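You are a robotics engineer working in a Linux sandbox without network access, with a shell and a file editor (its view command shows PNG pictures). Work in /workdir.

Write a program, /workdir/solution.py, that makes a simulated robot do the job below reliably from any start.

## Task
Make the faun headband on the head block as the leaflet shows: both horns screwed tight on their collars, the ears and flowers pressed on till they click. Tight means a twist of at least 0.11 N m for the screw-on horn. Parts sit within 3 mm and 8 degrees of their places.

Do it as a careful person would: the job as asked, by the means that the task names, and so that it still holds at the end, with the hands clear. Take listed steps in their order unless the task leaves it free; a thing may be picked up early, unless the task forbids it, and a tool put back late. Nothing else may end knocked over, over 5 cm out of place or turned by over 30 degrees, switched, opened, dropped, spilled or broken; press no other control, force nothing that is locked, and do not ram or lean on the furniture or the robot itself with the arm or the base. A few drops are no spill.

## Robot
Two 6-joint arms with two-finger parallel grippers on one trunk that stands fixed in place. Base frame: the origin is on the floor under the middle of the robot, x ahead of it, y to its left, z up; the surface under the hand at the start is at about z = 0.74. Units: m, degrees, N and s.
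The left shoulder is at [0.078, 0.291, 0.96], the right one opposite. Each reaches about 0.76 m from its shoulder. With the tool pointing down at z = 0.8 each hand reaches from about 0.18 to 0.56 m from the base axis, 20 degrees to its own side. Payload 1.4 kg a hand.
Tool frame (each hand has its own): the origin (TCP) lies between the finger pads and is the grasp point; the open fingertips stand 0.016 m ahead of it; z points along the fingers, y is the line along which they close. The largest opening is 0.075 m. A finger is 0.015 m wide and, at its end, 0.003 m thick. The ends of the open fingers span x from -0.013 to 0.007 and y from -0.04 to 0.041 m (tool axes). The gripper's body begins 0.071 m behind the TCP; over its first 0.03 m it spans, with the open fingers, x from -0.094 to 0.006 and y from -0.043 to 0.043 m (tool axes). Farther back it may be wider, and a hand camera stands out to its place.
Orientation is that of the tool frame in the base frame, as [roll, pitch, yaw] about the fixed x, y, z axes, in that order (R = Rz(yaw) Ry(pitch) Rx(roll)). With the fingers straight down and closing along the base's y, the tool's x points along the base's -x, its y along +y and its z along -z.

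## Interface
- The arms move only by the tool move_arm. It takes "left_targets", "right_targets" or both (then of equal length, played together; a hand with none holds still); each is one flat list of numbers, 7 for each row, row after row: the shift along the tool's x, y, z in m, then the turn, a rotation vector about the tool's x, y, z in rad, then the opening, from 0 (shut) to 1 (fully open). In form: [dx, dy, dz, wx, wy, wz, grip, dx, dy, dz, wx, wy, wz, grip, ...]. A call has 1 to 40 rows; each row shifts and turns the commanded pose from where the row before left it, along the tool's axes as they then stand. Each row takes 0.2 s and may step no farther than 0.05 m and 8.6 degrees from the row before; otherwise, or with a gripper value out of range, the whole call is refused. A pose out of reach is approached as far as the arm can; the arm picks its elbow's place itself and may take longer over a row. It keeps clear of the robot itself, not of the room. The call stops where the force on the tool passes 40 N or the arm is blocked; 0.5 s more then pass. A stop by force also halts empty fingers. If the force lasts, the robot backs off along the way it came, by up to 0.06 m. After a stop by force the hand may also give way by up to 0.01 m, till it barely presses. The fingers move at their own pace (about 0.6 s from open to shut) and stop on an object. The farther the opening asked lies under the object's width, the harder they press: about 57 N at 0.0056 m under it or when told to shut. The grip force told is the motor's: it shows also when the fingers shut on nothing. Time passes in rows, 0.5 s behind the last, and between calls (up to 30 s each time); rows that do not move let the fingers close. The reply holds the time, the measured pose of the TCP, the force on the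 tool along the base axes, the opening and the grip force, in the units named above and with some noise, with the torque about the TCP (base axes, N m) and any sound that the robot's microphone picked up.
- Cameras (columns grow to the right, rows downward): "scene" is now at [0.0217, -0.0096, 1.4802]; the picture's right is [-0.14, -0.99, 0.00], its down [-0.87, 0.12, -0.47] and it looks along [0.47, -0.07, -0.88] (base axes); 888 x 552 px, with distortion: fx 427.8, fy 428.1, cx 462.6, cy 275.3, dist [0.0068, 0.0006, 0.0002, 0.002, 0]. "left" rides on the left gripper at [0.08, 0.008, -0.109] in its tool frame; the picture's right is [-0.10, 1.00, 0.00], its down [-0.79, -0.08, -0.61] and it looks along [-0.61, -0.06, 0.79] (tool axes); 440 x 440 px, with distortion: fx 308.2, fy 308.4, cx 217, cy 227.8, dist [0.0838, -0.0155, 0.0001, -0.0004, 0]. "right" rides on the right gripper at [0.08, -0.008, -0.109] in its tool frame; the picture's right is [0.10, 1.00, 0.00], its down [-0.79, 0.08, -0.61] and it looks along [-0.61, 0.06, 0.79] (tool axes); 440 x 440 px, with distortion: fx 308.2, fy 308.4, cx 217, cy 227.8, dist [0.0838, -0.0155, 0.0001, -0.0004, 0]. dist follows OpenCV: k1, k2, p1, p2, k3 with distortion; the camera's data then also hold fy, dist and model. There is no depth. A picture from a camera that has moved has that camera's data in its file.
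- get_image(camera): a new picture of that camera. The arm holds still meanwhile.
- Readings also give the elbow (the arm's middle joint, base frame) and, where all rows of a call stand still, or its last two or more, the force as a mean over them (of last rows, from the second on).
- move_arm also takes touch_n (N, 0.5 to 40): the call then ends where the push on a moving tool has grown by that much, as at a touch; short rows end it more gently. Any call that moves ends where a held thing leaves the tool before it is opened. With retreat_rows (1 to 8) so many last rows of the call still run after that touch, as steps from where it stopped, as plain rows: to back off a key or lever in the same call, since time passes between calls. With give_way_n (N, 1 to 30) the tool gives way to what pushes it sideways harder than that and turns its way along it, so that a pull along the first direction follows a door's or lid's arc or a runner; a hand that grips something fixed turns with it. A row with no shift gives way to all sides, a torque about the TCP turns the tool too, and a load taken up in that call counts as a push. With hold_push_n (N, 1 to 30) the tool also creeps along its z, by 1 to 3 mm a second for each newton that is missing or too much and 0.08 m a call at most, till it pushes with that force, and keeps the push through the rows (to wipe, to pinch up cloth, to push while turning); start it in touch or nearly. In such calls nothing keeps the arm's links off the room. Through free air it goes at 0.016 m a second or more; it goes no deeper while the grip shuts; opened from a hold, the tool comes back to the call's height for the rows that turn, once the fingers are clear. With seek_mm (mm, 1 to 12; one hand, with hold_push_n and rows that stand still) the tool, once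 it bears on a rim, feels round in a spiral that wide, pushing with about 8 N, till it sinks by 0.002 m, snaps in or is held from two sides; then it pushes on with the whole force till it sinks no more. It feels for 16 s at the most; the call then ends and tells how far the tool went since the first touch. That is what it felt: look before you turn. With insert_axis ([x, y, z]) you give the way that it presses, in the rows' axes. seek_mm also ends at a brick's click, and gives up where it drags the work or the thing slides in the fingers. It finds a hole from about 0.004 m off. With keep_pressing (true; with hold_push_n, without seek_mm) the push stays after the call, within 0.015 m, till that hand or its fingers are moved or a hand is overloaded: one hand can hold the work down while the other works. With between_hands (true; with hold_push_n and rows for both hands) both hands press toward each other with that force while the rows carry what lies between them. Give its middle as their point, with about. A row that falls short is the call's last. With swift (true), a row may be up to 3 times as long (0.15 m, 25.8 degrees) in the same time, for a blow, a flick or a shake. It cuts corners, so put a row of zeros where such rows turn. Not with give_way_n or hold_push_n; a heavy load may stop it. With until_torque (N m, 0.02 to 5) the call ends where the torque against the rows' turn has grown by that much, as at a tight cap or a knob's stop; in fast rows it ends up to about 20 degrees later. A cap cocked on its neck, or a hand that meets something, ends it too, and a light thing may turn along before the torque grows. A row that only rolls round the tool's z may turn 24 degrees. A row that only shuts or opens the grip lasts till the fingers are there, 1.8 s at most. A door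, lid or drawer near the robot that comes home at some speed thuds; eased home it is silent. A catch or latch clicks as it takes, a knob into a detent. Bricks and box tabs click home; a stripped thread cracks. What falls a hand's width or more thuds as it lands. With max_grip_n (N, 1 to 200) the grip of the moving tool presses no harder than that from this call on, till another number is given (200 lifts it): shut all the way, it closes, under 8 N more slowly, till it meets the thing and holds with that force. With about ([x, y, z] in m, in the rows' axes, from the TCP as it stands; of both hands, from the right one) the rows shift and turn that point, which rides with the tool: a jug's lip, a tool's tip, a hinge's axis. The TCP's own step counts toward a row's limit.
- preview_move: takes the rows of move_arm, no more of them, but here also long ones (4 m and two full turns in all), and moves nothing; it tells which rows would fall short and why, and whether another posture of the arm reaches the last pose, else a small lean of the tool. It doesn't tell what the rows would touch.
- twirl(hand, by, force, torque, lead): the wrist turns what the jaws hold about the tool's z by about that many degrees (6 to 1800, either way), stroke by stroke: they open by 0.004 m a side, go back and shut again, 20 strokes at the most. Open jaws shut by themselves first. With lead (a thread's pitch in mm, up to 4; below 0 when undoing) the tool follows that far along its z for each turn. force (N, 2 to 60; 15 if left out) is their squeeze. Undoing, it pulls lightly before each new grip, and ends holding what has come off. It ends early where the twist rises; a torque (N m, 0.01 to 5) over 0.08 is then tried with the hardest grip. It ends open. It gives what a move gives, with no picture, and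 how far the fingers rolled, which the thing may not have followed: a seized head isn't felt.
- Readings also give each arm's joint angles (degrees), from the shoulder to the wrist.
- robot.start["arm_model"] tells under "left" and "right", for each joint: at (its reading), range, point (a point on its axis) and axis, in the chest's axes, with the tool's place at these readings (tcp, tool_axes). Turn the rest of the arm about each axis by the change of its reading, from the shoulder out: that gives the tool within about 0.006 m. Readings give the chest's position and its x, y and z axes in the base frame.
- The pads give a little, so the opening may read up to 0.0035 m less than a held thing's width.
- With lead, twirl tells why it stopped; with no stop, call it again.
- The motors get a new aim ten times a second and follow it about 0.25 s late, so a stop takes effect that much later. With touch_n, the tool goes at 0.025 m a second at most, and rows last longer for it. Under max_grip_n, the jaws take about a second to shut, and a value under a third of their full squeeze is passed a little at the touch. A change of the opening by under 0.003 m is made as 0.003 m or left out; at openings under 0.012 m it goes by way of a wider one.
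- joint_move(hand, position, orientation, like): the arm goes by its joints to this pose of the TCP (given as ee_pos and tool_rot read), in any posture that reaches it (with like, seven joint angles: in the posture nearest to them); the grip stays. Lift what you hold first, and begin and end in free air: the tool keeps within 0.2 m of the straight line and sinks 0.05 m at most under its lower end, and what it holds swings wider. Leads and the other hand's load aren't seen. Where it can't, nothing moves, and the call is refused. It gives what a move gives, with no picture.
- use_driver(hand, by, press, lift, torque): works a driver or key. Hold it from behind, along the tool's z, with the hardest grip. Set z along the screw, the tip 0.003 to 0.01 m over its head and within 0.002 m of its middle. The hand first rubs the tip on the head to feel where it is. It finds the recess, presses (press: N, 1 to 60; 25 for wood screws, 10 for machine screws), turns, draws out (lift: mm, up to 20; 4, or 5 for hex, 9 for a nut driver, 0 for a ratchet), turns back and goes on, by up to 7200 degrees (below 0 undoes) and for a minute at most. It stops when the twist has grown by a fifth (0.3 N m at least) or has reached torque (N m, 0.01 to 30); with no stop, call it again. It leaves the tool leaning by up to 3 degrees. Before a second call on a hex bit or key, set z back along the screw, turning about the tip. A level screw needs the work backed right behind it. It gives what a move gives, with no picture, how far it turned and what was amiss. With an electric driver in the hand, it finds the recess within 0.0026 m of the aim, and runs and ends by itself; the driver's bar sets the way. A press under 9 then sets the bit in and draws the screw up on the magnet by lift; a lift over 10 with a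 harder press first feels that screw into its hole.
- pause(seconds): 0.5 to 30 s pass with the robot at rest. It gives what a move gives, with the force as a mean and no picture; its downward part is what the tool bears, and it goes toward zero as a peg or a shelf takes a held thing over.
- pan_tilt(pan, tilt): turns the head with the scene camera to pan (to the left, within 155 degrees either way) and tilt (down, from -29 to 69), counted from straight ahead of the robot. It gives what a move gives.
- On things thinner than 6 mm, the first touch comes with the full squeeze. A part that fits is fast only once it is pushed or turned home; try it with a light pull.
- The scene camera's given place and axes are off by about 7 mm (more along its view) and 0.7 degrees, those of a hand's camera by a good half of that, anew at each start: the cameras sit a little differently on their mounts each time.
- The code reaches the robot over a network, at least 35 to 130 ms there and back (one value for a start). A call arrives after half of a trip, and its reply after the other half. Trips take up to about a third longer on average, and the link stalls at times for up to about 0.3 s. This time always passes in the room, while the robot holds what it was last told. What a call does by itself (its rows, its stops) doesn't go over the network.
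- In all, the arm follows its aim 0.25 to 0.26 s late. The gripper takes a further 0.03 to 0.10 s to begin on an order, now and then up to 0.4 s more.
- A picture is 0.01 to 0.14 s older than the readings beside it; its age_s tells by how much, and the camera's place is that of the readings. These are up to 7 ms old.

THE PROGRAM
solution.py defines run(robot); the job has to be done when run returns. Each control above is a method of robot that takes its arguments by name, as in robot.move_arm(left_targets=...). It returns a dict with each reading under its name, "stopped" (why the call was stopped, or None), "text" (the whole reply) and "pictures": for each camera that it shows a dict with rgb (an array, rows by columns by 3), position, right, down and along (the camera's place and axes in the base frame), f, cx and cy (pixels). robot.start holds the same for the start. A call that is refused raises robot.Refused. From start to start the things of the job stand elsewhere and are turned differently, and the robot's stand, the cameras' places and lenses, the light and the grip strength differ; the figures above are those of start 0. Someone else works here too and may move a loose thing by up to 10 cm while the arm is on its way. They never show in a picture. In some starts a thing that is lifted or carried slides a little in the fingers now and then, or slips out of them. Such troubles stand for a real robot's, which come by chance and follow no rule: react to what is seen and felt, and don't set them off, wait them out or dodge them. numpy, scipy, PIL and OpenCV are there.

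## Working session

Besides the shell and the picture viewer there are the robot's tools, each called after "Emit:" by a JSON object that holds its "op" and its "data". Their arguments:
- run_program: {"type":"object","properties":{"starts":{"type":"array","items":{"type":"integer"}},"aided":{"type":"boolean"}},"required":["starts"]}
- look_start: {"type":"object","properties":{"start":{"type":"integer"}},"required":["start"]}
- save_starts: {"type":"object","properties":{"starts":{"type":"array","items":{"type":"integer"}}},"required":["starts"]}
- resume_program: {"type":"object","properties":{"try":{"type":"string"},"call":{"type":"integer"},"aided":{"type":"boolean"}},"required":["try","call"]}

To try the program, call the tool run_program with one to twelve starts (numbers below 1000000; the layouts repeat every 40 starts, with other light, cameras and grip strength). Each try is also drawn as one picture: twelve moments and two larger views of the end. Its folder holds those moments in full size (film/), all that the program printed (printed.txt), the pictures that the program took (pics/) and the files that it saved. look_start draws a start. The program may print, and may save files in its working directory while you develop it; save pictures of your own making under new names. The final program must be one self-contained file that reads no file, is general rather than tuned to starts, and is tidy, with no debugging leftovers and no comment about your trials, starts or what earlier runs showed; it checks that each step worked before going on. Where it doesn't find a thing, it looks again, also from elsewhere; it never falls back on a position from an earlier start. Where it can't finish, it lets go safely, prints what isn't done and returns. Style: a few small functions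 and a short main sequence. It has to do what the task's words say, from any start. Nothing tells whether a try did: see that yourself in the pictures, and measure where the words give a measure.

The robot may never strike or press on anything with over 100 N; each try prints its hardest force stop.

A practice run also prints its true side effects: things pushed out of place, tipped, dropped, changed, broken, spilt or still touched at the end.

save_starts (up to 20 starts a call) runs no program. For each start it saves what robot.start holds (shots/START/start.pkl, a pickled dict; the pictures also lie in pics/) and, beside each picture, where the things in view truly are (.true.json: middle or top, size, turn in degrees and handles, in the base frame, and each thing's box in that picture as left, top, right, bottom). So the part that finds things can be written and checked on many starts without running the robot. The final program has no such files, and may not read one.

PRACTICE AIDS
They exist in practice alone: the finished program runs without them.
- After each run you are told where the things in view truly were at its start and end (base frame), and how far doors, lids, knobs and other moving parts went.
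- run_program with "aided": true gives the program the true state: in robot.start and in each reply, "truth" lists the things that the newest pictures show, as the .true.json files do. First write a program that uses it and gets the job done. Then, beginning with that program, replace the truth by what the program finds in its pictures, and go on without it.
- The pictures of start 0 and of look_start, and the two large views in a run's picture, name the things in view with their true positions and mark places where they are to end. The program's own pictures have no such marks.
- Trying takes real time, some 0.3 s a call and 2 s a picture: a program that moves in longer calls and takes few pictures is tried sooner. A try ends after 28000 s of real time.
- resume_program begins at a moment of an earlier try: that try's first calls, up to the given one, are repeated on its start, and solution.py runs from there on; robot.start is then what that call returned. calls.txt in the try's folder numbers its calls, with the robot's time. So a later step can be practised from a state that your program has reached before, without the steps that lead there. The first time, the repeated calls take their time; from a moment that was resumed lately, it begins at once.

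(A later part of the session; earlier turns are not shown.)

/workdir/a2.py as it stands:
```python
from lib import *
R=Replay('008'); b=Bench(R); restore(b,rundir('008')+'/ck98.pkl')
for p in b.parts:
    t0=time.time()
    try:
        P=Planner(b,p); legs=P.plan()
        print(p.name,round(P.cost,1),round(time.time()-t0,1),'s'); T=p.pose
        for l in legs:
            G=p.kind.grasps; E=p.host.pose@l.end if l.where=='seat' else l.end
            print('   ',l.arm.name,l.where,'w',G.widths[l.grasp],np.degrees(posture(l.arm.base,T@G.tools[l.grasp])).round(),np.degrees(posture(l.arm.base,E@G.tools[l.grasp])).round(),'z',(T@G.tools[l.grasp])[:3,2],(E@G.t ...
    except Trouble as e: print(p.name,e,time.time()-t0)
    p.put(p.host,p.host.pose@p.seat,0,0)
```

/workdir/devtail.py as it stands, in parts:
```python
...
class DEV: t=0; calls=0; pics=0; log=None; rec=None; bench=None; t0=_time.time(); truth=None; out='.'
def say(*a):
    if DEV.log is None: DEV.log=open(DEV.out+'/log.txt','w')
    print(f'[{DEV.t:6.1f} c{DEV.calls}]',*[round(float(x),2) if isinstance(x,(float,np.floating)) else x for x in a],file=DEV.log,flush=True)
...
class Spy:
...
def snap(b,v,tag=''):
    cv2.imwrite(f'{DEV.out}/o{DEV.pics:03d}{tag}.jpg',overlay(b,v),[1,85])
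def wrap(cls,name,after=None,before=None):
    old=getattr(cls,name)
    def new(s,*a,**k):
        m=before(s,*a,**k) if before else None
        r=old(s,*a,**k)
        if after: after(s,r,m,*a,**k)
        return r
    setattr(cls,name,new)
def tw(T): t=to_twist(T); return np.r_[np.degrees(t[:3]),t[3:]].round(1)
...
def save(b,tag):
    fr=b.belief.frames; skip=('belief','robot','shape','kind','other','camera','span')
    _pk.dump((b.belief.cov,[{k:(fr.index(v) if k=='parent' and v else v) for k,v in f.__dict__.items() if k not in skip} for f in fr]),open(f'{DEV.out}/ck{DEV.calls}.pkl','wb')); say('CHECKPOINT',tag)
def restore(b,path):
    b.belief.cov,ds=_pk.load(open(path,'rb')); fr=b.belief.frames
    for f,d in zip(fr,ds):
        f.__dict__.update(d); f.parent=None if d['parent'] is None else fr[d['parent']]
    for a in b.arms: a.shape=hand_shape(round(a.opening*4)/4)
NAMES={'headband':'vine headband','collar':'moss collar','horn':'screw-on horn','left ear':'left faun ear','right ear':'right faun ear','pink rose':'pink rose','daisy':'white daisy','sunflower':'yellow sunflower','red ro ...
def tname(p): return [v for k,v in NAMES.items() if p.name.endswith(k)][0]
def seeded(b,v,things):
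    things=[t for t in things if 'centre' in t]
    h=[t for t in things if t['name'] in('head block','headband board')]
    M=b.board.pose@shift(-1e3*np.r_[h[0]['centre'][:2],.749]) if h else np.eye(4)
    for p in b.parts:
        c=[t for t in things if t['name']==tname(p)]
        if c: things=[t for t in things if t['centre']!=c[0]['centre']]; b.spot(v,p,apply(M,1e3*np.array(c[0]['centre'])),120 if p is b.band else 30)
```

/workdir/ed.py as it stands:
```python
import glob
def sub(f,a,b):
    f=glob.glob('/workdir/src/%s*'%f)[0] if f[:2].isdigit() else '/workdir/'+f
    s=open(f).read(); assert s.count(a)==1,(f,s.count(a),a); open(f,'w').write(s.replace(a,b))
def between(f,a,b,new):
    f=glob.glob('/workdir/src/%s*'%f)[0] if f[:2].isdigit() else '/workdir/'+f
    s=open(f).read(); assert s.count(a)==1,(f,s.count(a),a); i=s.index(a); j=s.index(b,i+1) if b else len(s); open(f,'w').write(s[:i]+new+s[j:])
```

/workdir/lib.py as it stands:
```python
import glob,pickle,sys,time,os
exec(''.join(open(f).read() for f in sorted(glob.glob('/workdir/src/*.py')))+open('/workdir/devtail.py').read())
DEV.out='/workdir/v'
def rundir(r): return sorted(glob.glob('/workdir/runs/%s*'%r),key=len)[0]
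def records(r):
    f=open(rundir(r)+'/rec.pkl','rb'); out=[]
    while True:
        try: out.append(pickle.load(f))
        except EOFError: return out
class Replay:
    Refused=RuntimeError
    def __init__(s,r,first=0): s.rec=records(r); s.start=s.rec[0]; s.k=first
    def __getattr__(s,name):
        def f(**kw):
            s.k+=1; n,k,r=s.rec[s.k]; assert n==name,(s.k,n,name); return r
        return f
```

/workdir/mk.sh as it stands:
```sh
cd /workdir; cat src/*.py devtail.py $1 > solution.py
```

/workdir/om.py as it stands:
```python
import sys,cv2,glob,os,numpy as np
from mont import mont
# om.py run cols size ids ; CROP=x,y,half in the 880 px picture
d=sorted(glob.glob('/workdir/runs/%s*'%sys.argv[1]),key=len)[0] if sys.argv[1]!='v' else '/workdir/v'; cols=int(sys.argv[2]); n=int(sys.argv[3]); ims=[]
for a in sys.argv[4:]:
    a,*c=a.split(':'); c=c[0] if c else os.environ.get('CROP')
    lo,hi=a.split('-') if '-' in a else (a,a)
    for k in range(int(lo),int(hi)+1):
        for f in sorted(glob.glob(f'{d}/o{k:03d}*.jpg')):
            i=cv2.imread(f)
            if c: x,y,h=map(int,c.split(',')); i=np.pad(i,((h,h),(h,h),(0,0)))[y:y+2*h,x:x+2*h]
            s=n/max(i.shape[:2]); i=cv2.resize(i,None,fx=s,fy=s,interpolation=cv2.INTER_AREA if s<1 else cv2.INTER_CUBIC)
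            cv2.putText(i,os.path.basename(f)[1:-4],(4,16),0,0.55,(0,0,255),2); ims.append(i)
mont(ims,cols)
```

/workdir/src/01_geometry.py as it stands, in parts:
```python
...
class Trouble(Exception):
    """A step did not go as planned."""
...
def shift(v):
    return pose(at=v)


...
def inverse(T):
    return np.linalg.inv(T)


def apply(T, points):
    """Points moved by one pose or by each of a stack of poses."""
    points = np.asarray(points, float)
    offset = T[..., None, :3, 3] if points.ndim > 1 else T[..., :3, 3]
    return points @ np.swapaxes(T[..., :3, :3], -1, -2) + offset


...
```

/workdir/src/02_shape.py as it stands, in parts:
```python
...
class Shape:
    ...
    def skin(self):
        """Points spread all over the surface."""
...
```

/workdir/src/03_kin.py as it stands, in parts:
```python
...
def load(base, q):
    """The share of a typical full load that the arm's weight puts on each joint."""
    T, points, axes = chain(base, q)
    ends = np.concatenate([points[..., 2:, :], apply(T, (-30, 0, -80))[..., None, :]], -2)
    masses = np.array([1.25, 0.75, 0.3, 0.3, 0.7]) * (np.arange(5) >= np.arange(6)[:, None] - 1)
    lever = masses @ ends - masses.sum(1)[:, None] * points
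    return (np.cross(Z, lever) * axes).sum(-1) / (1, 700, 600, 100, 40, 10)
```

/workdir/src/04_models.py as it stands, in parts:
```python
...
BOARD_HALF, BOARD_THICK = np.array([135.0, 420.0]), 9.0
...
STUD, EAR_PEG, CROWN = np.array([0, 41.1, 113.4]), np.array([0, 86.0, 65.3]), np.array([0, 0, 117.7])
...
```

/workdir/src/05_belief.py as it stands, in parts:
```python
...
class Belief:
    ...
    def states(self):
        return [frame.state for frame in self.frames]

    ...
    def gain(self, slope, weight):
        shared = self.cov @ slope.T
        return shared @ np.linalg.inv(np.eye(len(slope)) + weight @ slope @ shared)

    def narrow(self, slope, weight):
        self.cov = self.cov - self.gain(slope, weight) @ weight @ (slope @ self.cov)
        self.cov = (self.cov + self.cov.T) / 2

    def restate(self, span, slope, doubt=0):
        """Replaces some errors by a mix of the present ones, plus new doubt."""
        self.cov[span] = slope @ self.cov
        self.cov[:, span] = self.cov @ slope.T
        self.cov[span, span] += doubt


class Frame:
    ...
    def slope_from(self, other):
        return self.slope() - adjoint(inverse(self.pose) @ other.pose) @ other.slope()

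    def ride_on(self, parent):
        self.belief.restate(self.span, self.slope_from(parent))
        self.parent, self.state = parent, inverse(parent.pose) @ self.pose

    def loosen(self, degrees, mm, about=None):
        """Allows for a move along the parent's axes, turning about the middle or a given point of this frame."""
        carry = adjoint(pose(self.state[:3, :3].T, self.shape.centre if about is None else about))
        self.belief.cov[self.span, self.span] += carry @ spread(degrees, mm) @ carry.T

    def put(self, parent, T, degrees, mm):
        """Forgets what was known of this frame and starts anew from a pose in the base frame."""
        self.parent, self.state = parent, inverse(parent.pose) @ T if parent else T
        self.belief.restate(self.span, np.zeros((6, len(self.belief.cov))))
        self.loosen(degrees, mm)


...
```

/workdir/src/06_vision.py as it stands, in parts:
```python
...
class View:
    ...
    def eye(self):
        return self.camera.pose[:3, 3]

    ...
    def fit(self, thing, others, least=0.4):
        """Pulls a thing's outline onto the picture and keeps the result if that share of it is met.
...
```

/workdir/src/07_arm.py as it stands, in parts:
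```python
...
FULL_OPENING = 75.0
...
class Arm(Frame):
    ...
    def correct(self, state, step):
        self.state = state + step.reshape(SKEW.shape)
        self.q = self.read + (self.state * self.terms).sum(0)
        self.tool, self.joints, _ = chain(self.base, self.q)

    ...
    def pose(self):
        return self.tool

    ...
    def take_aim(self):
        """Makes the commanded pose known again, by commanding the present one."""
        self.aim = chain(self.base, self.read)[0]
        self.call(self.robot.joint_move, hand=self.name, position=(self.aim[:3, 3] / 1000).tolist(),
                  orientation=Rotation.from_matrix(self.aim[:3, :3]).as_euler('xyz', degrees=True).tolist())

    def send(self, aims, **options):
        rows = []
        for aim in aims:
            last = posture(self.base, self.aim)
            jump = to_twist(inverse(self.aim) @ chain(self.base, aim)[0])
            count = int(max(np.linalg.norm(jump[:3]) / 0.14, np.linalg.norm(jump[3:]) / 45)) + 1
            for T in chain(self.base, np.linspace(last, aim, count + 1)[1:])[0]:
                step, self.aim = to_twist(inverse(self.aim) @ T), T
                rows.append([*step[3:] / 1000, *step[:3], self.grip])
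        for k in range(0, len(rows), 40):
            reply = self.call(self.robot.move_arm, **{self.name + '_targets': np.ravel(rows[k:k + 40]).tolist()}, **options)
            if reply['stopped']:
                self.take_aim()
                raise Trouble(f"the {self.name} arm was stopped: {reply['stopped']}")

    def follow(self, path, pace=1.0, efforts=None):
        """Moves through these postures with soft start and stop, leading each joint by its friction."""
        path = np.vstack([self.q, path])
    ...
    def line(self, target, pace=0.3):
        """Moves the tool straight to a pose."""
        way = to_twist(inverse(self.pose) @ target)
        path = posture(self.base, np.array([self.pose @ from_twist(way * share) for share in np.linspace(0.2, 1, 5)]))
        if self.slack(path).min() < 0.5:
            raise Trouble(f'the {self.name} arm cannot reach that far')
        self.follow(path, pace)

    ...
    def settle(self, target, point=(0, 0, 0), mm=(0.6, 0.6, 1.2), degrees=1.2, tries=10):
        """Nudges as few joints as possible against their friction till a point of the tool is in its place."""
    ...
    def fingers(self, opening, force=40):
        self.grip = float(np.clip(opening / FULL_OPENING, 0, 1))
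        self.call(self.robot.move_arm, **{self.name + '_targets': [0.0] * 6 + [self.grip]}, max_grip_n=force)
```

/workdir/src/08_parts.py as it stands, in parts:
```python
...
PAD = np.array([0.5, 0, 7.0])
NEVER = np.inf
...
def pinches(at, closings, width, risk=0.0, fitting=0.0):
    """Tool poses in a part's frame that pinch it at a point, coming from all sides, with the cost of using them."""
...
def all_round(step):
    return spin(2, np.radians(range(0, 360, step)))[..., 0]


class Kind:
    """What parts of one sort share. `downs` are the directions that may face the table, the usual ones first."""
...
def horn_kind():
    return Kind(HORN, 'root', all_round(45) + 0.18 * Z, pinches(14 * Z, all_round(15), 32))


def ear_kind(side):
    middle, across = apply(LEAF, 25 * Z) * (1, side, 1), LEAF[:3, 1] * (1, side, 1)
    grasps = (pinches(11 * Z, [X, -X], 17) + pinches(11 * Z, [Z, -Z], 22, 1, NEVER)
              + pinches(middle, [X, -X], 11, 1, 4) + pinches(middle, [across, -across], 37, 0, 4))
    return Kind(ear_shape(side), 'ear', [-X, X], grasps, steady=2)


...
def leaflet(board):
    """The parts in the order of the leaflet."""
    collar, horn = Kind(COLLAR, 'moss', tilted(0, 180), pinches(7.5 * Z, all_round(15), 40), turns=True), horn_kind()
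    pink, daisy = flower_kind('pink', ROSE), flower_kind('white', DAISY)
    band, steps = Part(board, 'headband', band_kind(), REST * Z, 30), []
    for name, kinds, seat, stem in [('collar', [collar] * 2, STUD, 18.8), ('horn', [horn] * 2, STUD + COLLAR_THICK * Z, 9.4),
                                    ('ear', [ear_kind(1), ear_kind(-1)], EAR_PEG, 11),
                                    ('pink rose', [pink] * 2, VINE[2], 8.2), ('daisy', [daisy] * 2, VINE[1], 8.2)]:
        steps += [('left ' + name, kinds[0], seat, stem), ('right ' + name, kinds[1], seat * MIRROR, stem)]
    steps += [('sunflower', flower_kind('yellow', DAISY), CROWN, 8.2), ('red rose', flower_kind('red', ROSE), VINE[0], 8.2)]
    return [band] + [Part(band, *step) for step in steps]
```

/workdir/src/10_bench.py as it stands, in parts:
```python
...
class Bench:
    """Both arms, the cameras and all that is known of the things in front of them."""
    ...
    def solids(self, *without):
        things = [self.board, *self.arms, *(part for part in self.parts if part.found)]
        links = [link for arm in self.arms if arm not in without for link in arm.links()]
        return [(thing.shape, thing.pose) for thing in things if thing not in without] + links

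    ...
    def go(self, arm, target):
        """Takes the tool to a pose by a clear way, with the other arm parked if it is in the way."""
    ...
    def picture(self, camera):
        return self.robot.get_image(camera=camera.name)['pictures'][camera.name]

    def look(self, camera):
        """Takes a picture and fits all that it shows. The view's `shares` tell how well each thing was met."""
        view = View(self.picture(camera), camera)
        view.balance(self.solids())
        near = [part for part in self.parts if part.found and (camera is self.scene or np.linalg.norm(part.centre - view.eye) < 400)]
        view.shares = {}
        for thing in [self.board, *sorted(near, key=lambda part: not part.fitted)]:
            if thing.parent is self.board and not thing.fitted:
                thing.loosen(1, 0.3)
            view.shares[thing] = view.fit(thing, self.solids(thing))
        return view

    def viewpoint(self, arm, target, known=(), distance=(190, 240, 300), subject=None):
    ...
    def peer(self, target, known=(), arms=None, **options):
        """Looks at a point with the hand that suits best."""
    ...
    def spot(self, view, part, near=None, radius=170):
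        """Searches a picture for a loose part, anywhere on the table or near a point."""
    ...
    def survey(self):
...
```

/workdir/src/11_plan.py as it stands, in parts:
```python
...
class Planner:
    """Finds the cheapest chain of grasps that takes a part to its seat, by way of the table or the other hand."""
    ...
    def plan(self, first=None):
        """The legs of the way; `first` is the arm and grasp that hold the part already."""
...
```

View /workdir/v/m.png

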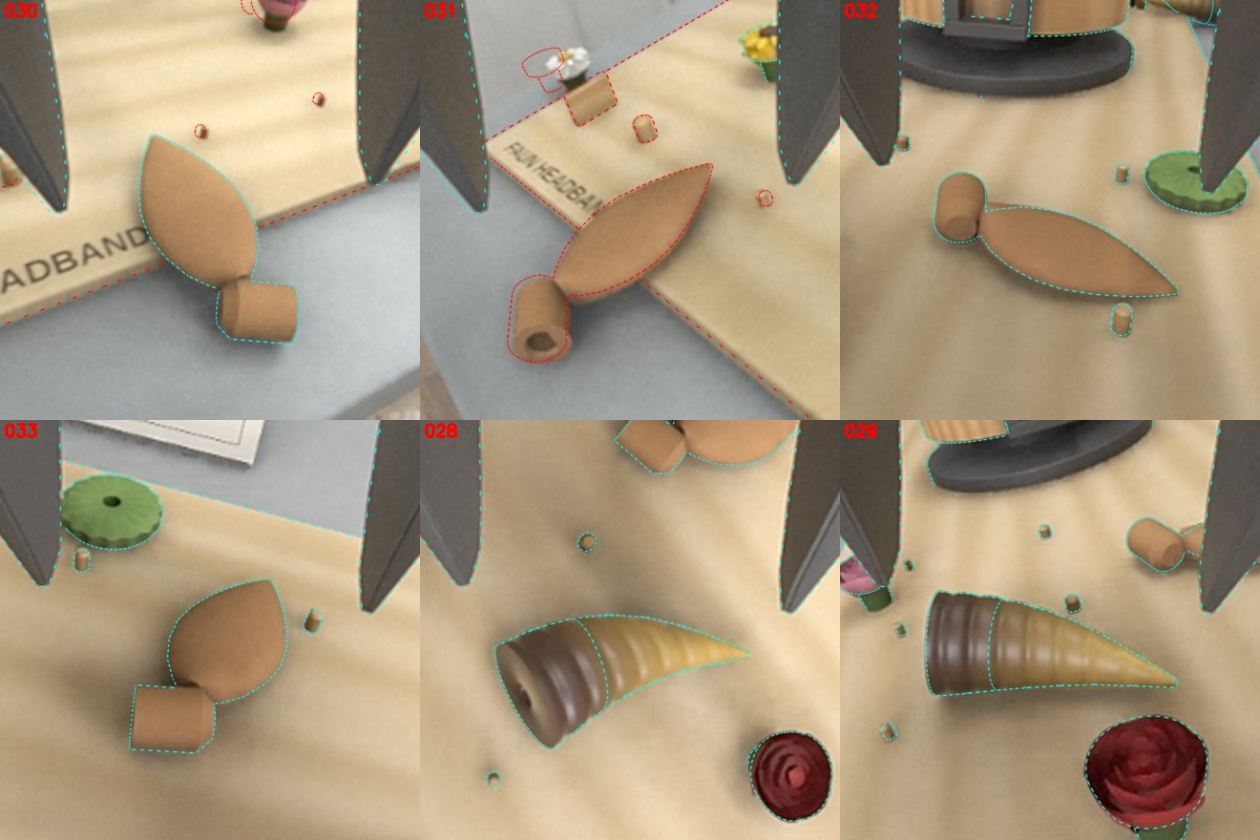

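```bash
cd /workdir && python - <<'E'
from ed import *
between('08','    grasps = (pinches(11 * Z, [X, -X], 17)','    return Kind(ear_shape','''    grasps = pinches(11 * Z, [X, -X], 17) + pinches(middle, [X, -X], 11, 1, 4)
    for high in (0, 2 * X, -2 * X, 4 * X, -4 * X):
        risk = np.linalg.norm(high) ** 2 / 5
        grasps += pinches(high + middle, [across, -across], 37, risk, 4)
        grasps += pinches(high + 11 * Z - side * 1.5 * Y, [Z, -Z], 22, risk / 2, NEVER)
''')
sub('08',"pinches(7.5 * Z, all_round(15), 40), turns=True), horn_kind()","rim, turns=True), horn_kind()")
sub('08',"    collar, horn = Kind","    rim = [g for risk, z in enumerate((7.5, 9, 10.5)) for g in pinches(z * Z, all_round(15), 40, risk ** 2)]\n    collar, horn = Kind")
sub('05','''    def restate(self''','''    def measure(self, slope, miss, sigma):
        """Takes in one number that is known by other means than a picture."""
        weight = np.eye(1) / sigma ** 2
        self.correct(self.states(), self.gain(slope[None], weight) @ weight @ [miss])
        self.narrow(slope[None], weight)

    def restate(self''')
sub('10','''            view.shares[thing] = view.fit(thing, self.solids(thing))
        return view
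''','''                self.bed(thing)
            view.shares[thing] = view.fit(thing, self.solids(thing))
        return view

    def bed(self, part):
        """Uses the fact that a part lying about touches the board or the table."""
        points = apply(part.state, part.shape.skin)
        heights = points[:, 2] + BOARD_THICK * (abs(points[:, :2]) > BOARD_HALF).any(1)
        k, up = heights.argmin(), part.state[2, :3]
        slope = np.r_[np.cross(part.shape.skin[k], up), up] @ part.slope_from(self.board)
        if abs(heights[k]) < 3:
            self.belief.measure(slope, -heights[k], 0.6)
''')
sub('07',"""                raise Trouble(f"the {self.name} arm was stopped: {reply['stopped']}")
""","""                raise Trouble(f"the {self.name} arm was stopped: {reply['stopped']}")
            if 'out of reach' in reply['text']:
                return self.take_aim()
""")
E
cat > src/12_make.py <<'E'


# ---------------------------------------------------------------- handling the parts

class Maker(Bench):
    def inspect(self, part, arms=None):
        """Makes sure where a loose part lies, from two sides."""
        eyes = []
        for _ in range(2):
            view = self.peer(part.centre, eyes, arms, subject=part)
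            eyes.append(view.eye)
            if (view.shares.get(part) or 0) < 0.55 and not self.spot(view, part, part.centre):
                raise Trouble('it is not where it was')

    def grab(self, arm, part, grasp, watch=False):
        """Takes hold of a part, wherever it is."""
        tool, width = part.kind.grasps.tools[grasp], part.kind.grasps.widths[grasp]
        arm.fingers(min(width + 35, FULL_OPENING))
        self.go(arm, part.pose @ tool @ shift(-BACK * Z))
        if (self.look(arm.camera).shares.get(part) or 0) < 0.4:
            raise Trouble('it is not where it was')
        arm.fingers(width + SPARE)
        arm.line(part.pose @ tool @ shift(-4 * Z))
        self.look(arm.camera)
        arm.settle(part.pose @ tool, PAD, (1, 1, 0.7), 2, 5)
        arm.fingers(0, part.kind.squeeze)
        if not -6 < arm.opening - width < 4 or arm.opening < 1:
            self.let_go(arm, width)
            raise Trouble('the fingers missed it')
        part.ride_on(arm)
        part.state = shift(-Y * apply(part.state @ tool, PAD)) @ part.state
        part.loosen(3, 1)

    def let_go(self, arm, width):
        arm.fingers(width + SPARE)
        arm.line(arm.pose @ shift(-BACK * Z))

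    def check_hold(self, arm, part):
        part.loosen((2, 6, 2), (2, 0.5, 2), apply(inverse(part.state), PAD))
        self.look(arm.camera)

    def seat(self, arm, part, seat):
        """Lowers the held part onto its pin while the other hand watches."""
        def above(rise):
            return part.host.pose @ shift(rise * Z) @ seat @ inverse(part.state)
        self.go(arm, above(part.stem + 15))
        self.check_hold(arm, part)
        self.peer(apply(part.host.pose @ seat, part.stem * Z), [arm.camera.pose[:3, 3]], [arm.other])
        for rise in (5, 1.5):
            arm.settle(above(part.stem + rise), part.state[:3, 3])
            for camera in (arm.camera, arm.other.camera):
                self.look(camera)
        arm.settle(above(part.stem + 1.5), part.state[:3, 3])
        arm.line(above(-0.5), 0.08)
        part.loosen(2, 1)
        for camera in (arm.camera, arm.other.camera):
            self.look(camera)
E
cat >> devtail.py <<'E'
NAMES={'headband':'vine headband','collar':'moss collar','horn':'screw-on horn','left ear':'left faun ear','right ear':'right faun ear','pink rose':'pink rose','daisy':'white daisy','sunflower':'yellow sunflower','red rose':'red rose'}
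def tname(p): return [v for k,v in NAMES.items() if p.name.endswith(k)][0]
def seeded(b,v):
    things=[t for t in DEV.truth+b.robot.start['truth'] if 'centre' in t]
    h=[t for t in things if t['name'] in('head block','headband board')]
    M=b.board.pose@shift(-1e3*np.r_[h[0]['centre'][:2],.749]) if h else np.eye(4)
    for p in b.parts:
        c=[t for t in things if t['name']==tname(p)]
        if c:
            things=[t for t in things if t['centre']!=c[0]['centre']]; at=apply(M,1e3*np.array(c[0]['centre']))
            if p.kind.turns: p.put(b.board,shift(at-p.shape.centre),10,3); p.found=True
            else: b.spot(v,p,at,120 if p is b.band else 30)
    snap(b,v,'f')
def resumed(robot,run,call):
    import glob
    d=sorted(glob.glob('/workdir/runs/%s*'%run),key=len)[0]
    class R: pass
    r=R(); r.start=_pk.load(open(d+'/rec.pkl','rb')); r.Refused=robot.Refused
    s=Spy(r); s.r=robot; b=Maker(s); restore(b,f'{d}/ck{call}.pkl'); DEV.calls=call; return b
def off(p): return tw(inverse(p.host.pose@p.seat)@p.pose)
wrap(Arm,'fingers',lambda s,r,m,*a,**k:say('  fingers',s.name,a,'->',s.opening))
wrap(Planner,'plan',lambda s,r,m,*a,**k:say('PLAN',s.part.name,s.cost,[(l.arm.name,int(l.grasp),l.where,s.grasps.tools[l.grasp][:3,2]) for l in r]))
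E
cat > t2.py <<'E'
Bench.find_parts=seeded
def run(robot):
    b=Maker(Spy(robot))
    try:
        b.survey(); save(b,'survey')
        for p in b.parts[:3]:
            b.inspect(p)
            arm,g,seat,_=Planner(b,p).plan()[0]
            b.grab(arm,p,g); arm.line(shift(LIFT*Z)@arm.pose); b.check_hold(arm,p)
            say('inhand',tw(p.kind.grasps.tools[g]@p.state))
            save(b,'held')
            b.seat(arm,p,seat); say('OFF',off(p))
            p.ride_on(p.host); p.fitted=True; p.loosen(2,1.5)
            b.let_go(arm,p.kind.grasps.widths[g])
            for a in b.arms: b.look(a.camera)
            say('OFF',off(p),off(b.band)); save(b,p.name)
    except Exception: say(_tb.format_exc()); print(_tb.format_exc())
E
python a2.py | grep -A3 -E "collar|ear"; sh mk.sh t2.py
```

```text
left collar 4.9 2.1 s
    right seat w 40 [-16.  34. 117.   2.  13.  25.] [ 34.  40.  66.  46. -12. -21.] z [ 0.36 -0.35 -0.87] [ 0.25  0.43 -0.87]
right collar 3.9 2.0 s
    right seat w 40 [ 11.  68.  47.  54. -12. -45.] [ 29.  45.  57.  66.  -8. -29.] z [ 0.14  0.23 -0.96] [ 0.13  0.22 -0.97]
left horn 3.0 0.4 s
    left seat w 32 [-15.  61.  69.  11.  -4. -28.] [-15.  57.  61.  66.  60. -87.] z [ 0.61 -0.09 -0.78] [-0.25 -0.83 -0.5 ]
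--
left ear 21.3 2.8 s
    left table w 22 [-10.  14. 148.  -1.   5.  20.] [  2.  48.  85.  47. -15. -87.] z [ 0.3  -0.13 -0.94] [-0.    0.26 -0.97]
    left air w 22 [ 3. 49. 84. 48. 15. 93.] [-20.  14. 131. -55.  55. -90.] z [-0.   -0.26 -0.97] [ 0.26 -0.97  0.  ]
    right seat w 37 [ 26.  -4. 140. -46. -64. -62.] [ 60.  61.  91. -60.  61. -61.] z [-0.  1.  0.] [ 1.   -0.02 -0.01]
right ear 21.1 2.6 s
    right table w 22 [ 8. 50. 82. 39. -1. -3.] [-7. 54. 74. 50. 15. 83.] z [ 0.14  0.04 -0.99] [-0.   -0.26 -0.97]
    right air w 22 [ -2.  55.  75.  50.   0. -92.] [ 19.  22. 119. -51. -71.  90.] z [-0.  0. -1.] [0. 1. 0.]
    left seat w 37 [-26.  -4. 140. -46.  64.  62.] [-63.  68.  74. -51. -62.  62.] z [-0. -1.  0.] [ 1.   -0.02 -0.01]
```

Emit:
{"op": "run_program", "data": {"starts": [0,1], "aided": true}}

```text
start 0: the program ran to its end; ended at 101 s after 46 calls; force stops 0; side effects: none; picture: runs/009_start0/film.png
truly, at the start (base frame, m): vine headband middle [0.535, 0.23, 0.815], turned -90.0 degrees; moss collar middle [0.467, -0.432, 0.754], turned -49.0 degrees; moss collar middle [0.584, -0.186, 0.754], turned -167.0 degrees; screw-on horn middle [0.615, 0.139, 0.762], turned 90.0 degrees; left faun ear middle [0.346, 0.256, 0.753], turned 151.0 degrees; screw-on horn middle [0.447, -0.282, 0.761], turned 36.0 degrees; right faun ear middle [0.531, -0.239, 0.754], turned 13.0 degrees; red rose middle [0.461, -0.344, 0.761], turned -28.0 degrees; white daisy middle [0.413, 0.412, 0.752], turned -103.0 degrees; white daisy middle [0.331, 0.13, 0.752], turned -147.0 degrees; pink rose middle [0.453, 0.158, 0.761], turned 65.0 degrees; pink rose middle [0.377, -0.192, 0.761], turned -17.0 degrees; yellow sunflower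 middle [0.459, 0.292, 0.761], turned -85.0 degrees; head block middle [0.48, -0.025, 0.824], turned -90.0 degrees; dial thermometer middle [0.588, -0.555, 0.801], turned -90.0 degrees; headband board middle [0.48, -0.025, 0.754], turned -90.0 degrees
truly, at the end (base frame, m): vine headband middle [0.535, 0.23, 0.815], turned -90.0 degrees; moss collar middle [0.467, -0.432, 0.754], turned -49.0 degrees; moss collar middle [0.584, -0.186, 0.754], turned -167.0 degrees; screw-on horn middle [0.615, 0.139, 0.762], turned 90.0 degrees; left faun ear middle [0.346, 0.256, 0.753], turned 151.0 degrees; screw-on horn middle [0.447, -0.282, 0.761], turned 36.0 degrees; right faun ear middle [0.531, -0.239, 0.754], turned 13.0 degrees; red rose middle [0.461, -0.344, 0.761], turned -28.0 degrees; white daisy middle [0.413, 0.412, 0.752], turned -103.0 degrees; white daisy middle [0.331, 0.13, 0.752], turned -147.0 degrees; pink rose middle [0.453, 0.158, 0.761], turned 65.0 degrees; pink rose middle [0.377, -0.192, 0.761], turned -17.0 degrees; yellow sunflower middle [0.459, 0.292, 0.761], turned -85.0 degrees; dial thermometer middle [0.588, -0.555, 0.801], turned -90.0 degrees; filling funnel middle [0.588, -0.65, 0.808], turned -90.0 degrees
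Traceback (most recent call last):
  File "solution.py", line 1407, in run
    b.survey(); save(b,'survey')
                ~~~~^^^^^^^^^^^^
  File "solution.py", line 1366, in save
    _pk.dump((b.belief.cov,[{k:(fr.index(v) if k=='parent' and v else v) for k,v in f.__dict__.items() if k not in skip} for f in fr]),open(f'{DEV.out}/ck{DEV.calls}.pkl','wb')); say('CHECKPOINT',tag)
    ~~~~~~~~^^^^^^^^^^^^^^^^^^^^^^^^^^^^^^^^^^^^^^^^^^^^^^^^^^^^^^^^^^^^^^^^^^^^^^^^^^^^^^^^^^^^^^^^^^^^^^^^^^^^^^^^^^^^^^^^^^^^^^^^^^^^^^^^^^^^^^^^^^^^^^^^^^^^^^^^^^^^^^^^^^^^^
_pickle.PicklingError: Can't pickle <class '<run_path>.Frame'>: import of module '<run_path>' failed

start 1: the program ran to its end; ended at 103 s after 47 calls; force stops 0; side effects: none; picture: runs/009_start1/film.png
truly, at the start (base frame, m): vine headband middle [0.52, 0.309, 0.811], turned 124.0 degrees; moss collar middle [0.434, -0.358, 0.754], turned 94.0 degrees; moss collar middle [0.354, -0.381, 0.754], turned 110.0 degrees; screw-on horn middle [0.519, 0.123, 0.76], turned 75.0 degrees; left faun ear middle [0.356, 0.167, 0.754], turned 98.0 degrees; screw-on horn middle [0.262, -0.231, 0.761], turned -155.0 degrees; right faun ear middle [0.509, -0.247, 0.753], turned -111.0 degrees; red rose middle [0.508, 0.004, 0.761], turned 41.0 degrees; white daisy middle [0.455, 0.17, 0.761], turned 101.0 degrees; white daisy middle [0.253, -0.301, 0.761], turned -24.0 degrees; pink rose middle [0.346, 0.27, 0.761], turned 9.0 degrees; pink rose middle [0.234, -0.124, 0.752], turned -129.0 degrees; yellow sunflower middle [0.385, 0.337, 0.761], turned -152.0 degrees; head block middle [0.38, -0.025, 0.824], turned -90.0 degrees; headband board middle [0.38, -0.025, 0.754], turned -90.0 degrees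; headband leaflet middle [0.656, -0.019, 0.873], turned -89.0 degrees
truly, at the end (base frame, m): vine headband middle [0.52, 0.309, 0.811], turned 124.0 degrees; moss collar middle [0.434, -0.358, 0.754], turned 94.0 degrees; moss collar middle [0.354, -0.381, 0.754], turned 110.0 degrees; screw-on horn middle [0.519, 0.123, 0.76], turned 75.0 degrees; left faun ear middle [0.356, 0.167, 0.754], turned 98.0 degrees; screw-on horn middle [0.262, -0.231, 0.761], turned -155.0 degrees; right faun ear middle [0.509, -0.247, 0.753], turned -111.0 degrees; red rose middle [0.508, 0.004, 0.761], turned 41.0 degrees; white daisy middle [0.455, 0.17, 0.761], turned 101.0 degrees; white daisy middle [0.253, -0.301, 0.761], turned -24.0 degrees; pink rose middle [0.346, 0.27, 0.761], turned 9.0 degrees; pink rose middle [0.234, -0.124, 0.752], turned -129.0 degrees; yellow sunflower middle [0.385, 0.337, 0.761], turned -152.0 degrees; dial thermometer middle [0.488, -0.555, 0.801], turned -90.0 degrees; filling funnel middle [0.488, -0.65, 0.808], turned -90.0 degrees; brown pellet cup middle [0.485, -0.77, 0.779], turned -90.0 degrees
Traceback (most recent call last):
  File "solution.py", line 1407, in run
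    b.survey(); save(b,'survey')
                ~~~~^^^^^^^^^^^^
  File "solution.py", line 1366, in save
    _pk.dump((b.belief.cov,[{k:(fr.index(v) if k=='parent' and v else v) for k,v in f.__dict__.items() if k not in skip} for f in fr]),open(f'{DEV.out}/ck{DEV.calls}.pkl','wb')); say('CHECKPOINT',tag)
    ~~~~~~~~^^^^^^^^^^^^^^^^^^^^^^^^^^^^^^^^^^^^^^^^^^^^^^^^^^^^^^^^^^^^^^^^^^^^^^^^^^^^^^^^^^^^^^^^^^^^^^^^^^^^^^^^^^^^^^^^^^^^^^^^^^^^^^^^^^^^^^^^^^^^^^^^^^^^^^^^^^^^^^^^^^^^^
_pickle.PicklingError: Can't pickle <class '<run_path>.Frame'>: import of module '<run_path>' failed
```

```bash
cd /workdir && python - <<'E'
from ed import *
sub('devtail.py',"'camera','span')","'camera','span','host')")
sub('t2.py',"b=Maker(Spy(robot))","b=resumed(robot,'009_start0',46)")
sub('t2.py',"        b.survey(); save(b,'survey')\n","")
E
cat > a4.py <<'E'
from lib import *
os.chdir('v'); Bench.find_parts=seeded
b=Maker(Spy(Replay(sys.argv[1]))); b.survey(); DEV.out=rundir(sys.argv[1]); save(b,'survey')
E
python a4.py 009_start1; python a4.py 009_start0; cut -c1-200 v/log.txt; ls runs/009*/ck*; sh mk.sh t2.py
```

```text
[  15.2 c8]  spot headband True [540. 231. 816.] tilt 1.0
[  15.2 c8]  spot left horn True [628. 140. 757.] tilt 100.0
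[  15.2 c8]  spot right horn True [ 456. -283.  761.] tilt 99.0
[  15.2 c8]  spot left ear True [352. 254. 758.] tilt 85.0
[  15.2 c8]  spot right ear True [ 538. -239.  757.] tilt 91.0
[  19.9 c9]   fingers left (15,) -> 15.0
[  21.2 c11]   fingers left (75.0,) -> 75.0
[  25.7 c14]  pic4 left fix [-0.6 -1.   3.2 -5.5  7.1  0.4] board:0.94 headband:0.83
[  30.1 c16]  pic5 left fix [-1.  -0.4  1.5  0.9  1.3  2.7] board:0.91
[  33.0 c18]  pic6 left fix [-0.1  0.3  0.1  0.4  0.5  3. ] board:0.93
[  38.9 c20]  pic7 left fix [ 0.4  0.4  0.6  5.7  0.5 -1.7] board:0.94 headband:0.96 Lear:0.68 Lpink rose:0.95 Ldaisy:0.91 Rdaisy:0.66 sunflower:1.00
[  45.1 c22]  pic8 left fix [ 0.  -0.1 -0.2  0.9 -2.5  1.1] board:0.78 headband:0.88 Lear:0.85 Lpink rose:0.94 sunflower:0.75
[  49.0 c24]  pic9 left fix [-0.   0.2  0.8  1.7  0.2  0.4] board:0.95
[  52.8 c26]  pic10 left fix [ 0.3 -0.1 -0.1 -1.3 -1.4 -1.5] board:0.96
[  60.7 c28]   fingers right (15,) -> 15.0
[  62.0 c30]   fingers right (75.0,) -> 75.0
[  66.1 c33]  pic13 right fix [-2.2  1.8  1.9 -1.  -1.3  2.1] board:0.97
[  70.0 c35]  pic14 right fix [-0.3 -0.   0.3 -4.  -3.2  2.8] board:0.96
[  76.9 c37]  pic15 right fix [-0.1  0.9 -1.1  6.2 -4.7  2.8] board:0.90
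[  82.1 c39]  pic16 right fix [-0.2  0.4  0.4  2.2  0.7 -2.9] board:0.97 Lcollar:1.00 Rhorn:0.88 Rear:0.96 Rpink rose:1.00 red rose:1.00
[  87.8 c41]  pic17 right fix [-0.6 -0.1 -0.4 -0.2  5.4  0.7] board:0.48 Rcollar:0.71 Rhorn:0.44 Rear:0.46 Rpink rose:0.18 red rose:0.13
[  92.1 c43]  pic18 right fix [-0.2  0.2 -0.1  1.6  1.5  0.4] board:0.93
[  96.0 c45]  pic19 right fix [ 0.6 -0.1  0.3 -0.6 -1.5  2. ] board:0.96
[ 101.1 c46] CHECKPOINT survey
runs/009_start0/ck46.pkl
runs/009_start1/ck47.pkl
```

Emit:
{"op": "resume_program", "data": {"try": "009_start0", "call": 46, "aided": true}}

```text
start 0: the program ran to its end; ended at 134 s after 17 calls; force stops 0; side effects: fb band is still touched; picture: runs/010_start0/film.png
truly, at the start (base frame, m): vine headband middle [0.535, 0.23, 0.815], turned -90.0 degrees; moss collar middle [0.467, -0.432, 0.754], turned -49.0 degrees; moss collar middle [0.584, -0.186, 0.754], turned -167.0 degrees; screw-on horn middle [0.615, 0.139, 0.762], turned 90.0 degrees; left faun ear middle [0.346, 0.256, 0.753], turned 151.0 degrees; screw-on horn middle [0.447, -0.282, 0.761], turned 36.0 degrees; right faun ear middle [0.531, -0.239, 0.754], turned 13.0 degrees; red rose middle [0.461, -0.344, 0.761], turned -28.0 degrees; white daisy middle [0.413, 0.412, 0.752], turned -103.0 degrees; white daisy middle [0.331, 0.13, 0.752], turned -147.0 degrees; pink rose middle [0.453, 0.158, 0.761], turned 65.0 degrees; pink rose middle [0.377, -0.192, 0.761], turned -17.0 degrees; yellow sunflower middle [0.459, 0.292, 0.761], turned -85.0 degrees; head block middle [0.48, -0.025, 0.824], turned -90.0 degrees; dial thermometer middle [0.588, -0.555, 0.801], turned -90.0 degrees; headband board middle [0.48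, -0.025, 0.754], turned -90.0 degrees
truly, at the end (base frame, m): vine headband middle [0.457, -0.024, 0.893], turned -90.0 degrees; moss collar middle [0.467, -0.432, 0.754], turned -49.0 degrees; moss collar middle [0.584, -0.186, 0.754], turned -167.0 degrees; screw-on horn middle [0.615, 0.139, 0.762], turned 90.0 degrees; left faun ear middle [0.346, 0.256, 0.753], turned 151.0 degrees; screw-on horn middle [0.447, -0.282, 0.761], turned 36.0 degrees; right faun ear middle [0.531, -0.239, 0.754], turned 13.0 degrees; red rose middle [0.461, -0.344, 0.761], turned -28.0 degrees; white daisy middle [0.413, 0.412, 0.752], turned -103.0 degrees; white daisy middle [0.331, 0.13, 0.752], turned -147.0 degrees; pink rose middle [0.453, 0.158, 0.761], turned 65.0 degrees; pink rose middle [0.377, -0.192, 0.761], turned -17.0 degrees; yellow sunflower middle [0.459, 0.292, 0.761], turned -85.0 degrees; head block middle [0.48, -0.025, 0.824], turned -90.0 degrees; headband board middle [0.48, -0.025, 0.754], turned -90.0 degrees; headband leaflet middle [0.75, -0.025, 0.873], turned -90.0 degrees
Traceback (most recent call last):
  File "solution.py", line 1413, in run
    b.seat(arm,p,seat); say('OFF',off(p))
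    ~~~~~~^^^^^^^^^^^^
  File "solution.py", line 1304, in seat
    self.peer(apply(part.host.pose @ seat, part.stem * Z), [arm.camera.pose[:3, 3]], [arm.other])
    ~~~~~~~~~^^^^^^^^^^^^^^^^^^^^^^^^^^^^^^^^^^^^^^^^^^^^^^^^^^^^^^^^^^^^^^^^^^^^^^^^^^^^^^^^^^^^
  File "solution.py", line 1073, in peer
    raise Trouble('no hand has a free sight')
<run_path>.Trouble: no hand has a free sight
```

```bash
cd /workdir && cut -c1-200 runs/010_start0/log.txt; python om.py 010 3 420 1-6
```

```text
[ 106.6 c48]  pic1 left fix [ 0.1 -0.2  0.  -0.7  0.2 -1.4] board:0.95 headband:0.90 Lhorn:0.79 Lpink rose:0.96 sunflower:0.71
[ 110.6 c50]  pic2 left fix [-0.1  0.   0.1 -0.   0.7  1.2] board:0.76 headband:0.93 Lhorn:0.61 Lpink rose:0.82 sunflower:0.85
[ 110.6 c50] PLAN headband 2.32 [('left', 38, 'seat', array([ 0.61, -0.35, -0.71]))]
[ 112.8 c51]   fingers left (np.int64(41),) -> 41.0
[ 117.5 c53]  pic3 left fix [-0.1 -0.1 -0.1 -0.6  0.3 -0.6] board:0.95 headband:0.90 Lhorn:0.51
[ 119.1 c54]   fingers left (np.int64(17),) -> 17.3
[ 121.1 c56]  pic4 left fix [-0.   0.1 -0.1  0.4  0.1  0.1] board:0.92 headband:0.87 Lhorn:0.51
[ 124.2 c58]   settle left True 2 [ 0.61 -0.38 -0.46] [-0.7  0.4 -0.3]
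[ 125.1 c59]   fingers left (0, 57) -> 4.6
[ 127.1 c61]  pic5 left fix [ 0.  -0.1  0.1 -0.3 -0.3 -0.1] board:0.94 headband:0.88 Lhorn:0.39
[ 127.1 c61] inhand [-0.2 -0.3 -0.5  0.4 -0.6 -0.1]
[ 127.1 c61] CHECKPOINT held
[ 133.6 c63]  pic6 left fix [ 0.1  0.1  0.1  0.9 -0.7  0.4] board:0.89 headband:0.89
[ 133.6 c63] Traceback (most recent call last):
  File "solution.py", line 1413, in run
    b.seat(arm,p,seat); say('OFF',off(p))
    ~~~~~~^^^^^^^^^^^^
  File "solution.py", line 1304, in seat
    self.peer(apply(part.host.pose @ seat, part.stem * Z), [arm.camera.pose[:3, 3]], [arm.other])
    ~~~~~~~~~^^^^^^^^^^^^^^^^^^^^^^^^^^^^^^^^^^^^^^^^^^^^^^^^^^^^^^^^^^^^^^^^^^^^^^^^^^^^^^^^^^^^
  File "solution.py", line 1073, in peer
    raise Trouble('no hand has a free sight')
<run_path>.Trouble: no hand has a free sight
```

View /workdir/v/m.png

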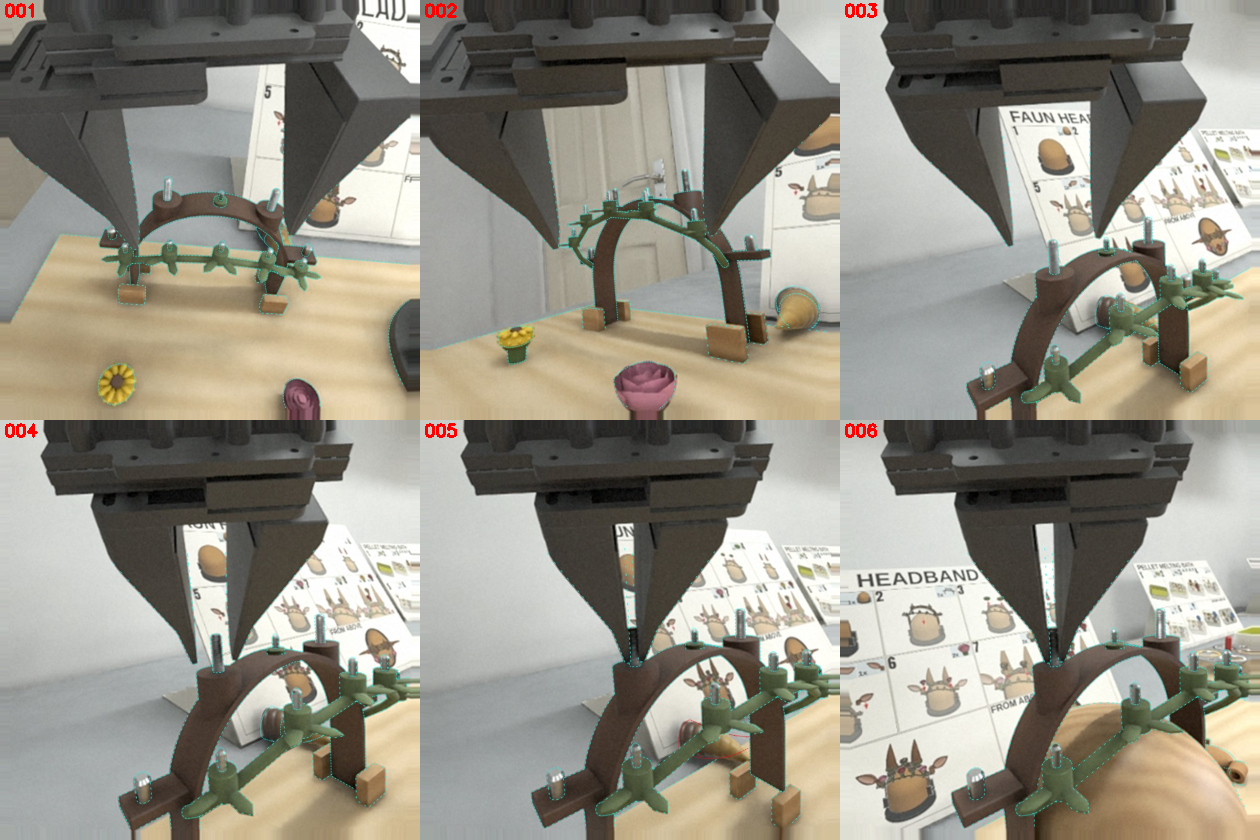

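```bash
cd /workdir && python - <<'E'
from ed import *
sub('12',"        self.peer(apply(part.host.pose @ seat, part.stem * Z), [arm.camera.pose[:3, 3]], [arm.other])","        tip = CROWN + 25 * Z if part is self.band else part.stem * Z\n        self.peer(apply(part.host.pose @ seat, tip), [arm.camera.pose[:3, 3]], [arm.other], subject=part)")
sub('t2.py',"print(_tb.format_exc())","print(_tb.format_exc()[-300:])")
E
sh mk.sh t2.py
```

```text
(no output)
```

Emit:
{"op": "resume_program", "data": {"try": "009_start0", "call": 46, "aided": true}}

```text
start 0: the program ran to its end; ended at 297 s after 123 calls; force stops 0; side effects: none; picture: runs/011_start0/film.png
truly, at the start (base frame, m): vine headband middle [0.535, 0.23, 0.815], turned -90.0 degrees; moss collar middle [0.467, -0.432, 0.754], turned -49.0 degrees; moss collar middle [0.584, -0.186, 0.754], turned -167.0 degrees; screw-on horn middle [0.615, 0.139, 0.762], turned 90.0 degrees; left faun ear middle [0.346, 0.256, 0.753], turned 151.0 degrees; screw-on horn middle [0.447, -0.282, 0.761], turned 36.0 degrees; right faun ear middle [0.531, -0.239, 0.754], turned 13.0 degrees; red rose middle [0.461, -0.344, 0.761], turned -28.0 degrees; white daisy middle [0.413, 0.412, 0.752], turned -103.0 degrees; white daisy middle [0.331, 0.13, 0.752], turned -147.0 degrees; pink rose middle [0.453, 0.158, 0.761], turned 65.0 degrees; pink rose middle [0.377, -0.192, 0.761], turned -17.0 degrees; yellow sunflower middle [0.459, 0.292, 0.761], turned -85.0 degrees; head block middle [0.48, -0.025, 0.824], turned -90.0 degrees; dial thermometer middle [0.588, -0.555, 0.801], turned -90.0 degrees; headband board middle [0.48, -0.025, 0.754], turned -90.0 degrees
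truly, at the end (base frame, m): vine headband middle [0.461, -0.025, 0.855], turned -90.0 degrees; moss collar middle [0.481, 0.016, 0.907], turned 58.0 degrees; moss collar middle [0.481, -0.066, 0.907], turned -163.0 degrees; screw-on horn middle [0.615, 0.139, 0.762], turned 90.0 degrees; left faun ear middle [0.346, 0.256, 0.753], turned 151.0 degrees; screw-on horn middle [0.447, -0.282, 0.761], turned 36.0 degrees; right faun ear middle [0.531, -0.239, 0.754], turned 13.0 degrees; red rose middle [0.461, -0.344, 0.761], turned -28.0 degrees; white daisy middle [0.413, 0.412, 0.752], turned -103.0 degrees; white daisy middle [0.331, 0.13, 0.752], turned -147.0 degrees; pink rose middle [0.453, 0.158, 0.761], turned 65.0 degrees; pink rose middle [0.377, -0.192, 0.761], turned -17.0 degrees; yellow sunflower middle [0.459, 0.292, 0.761], turned -85.0 degrees; head block middle [0.48, -0.025, 0.824], turned -90.0 degrees; headband board middle [0.48, -0.025, 0.754], turned -90.0 degrees; headband leaflet middle [0.75, -0.025, 0.873], turned -90.0 degrees
```

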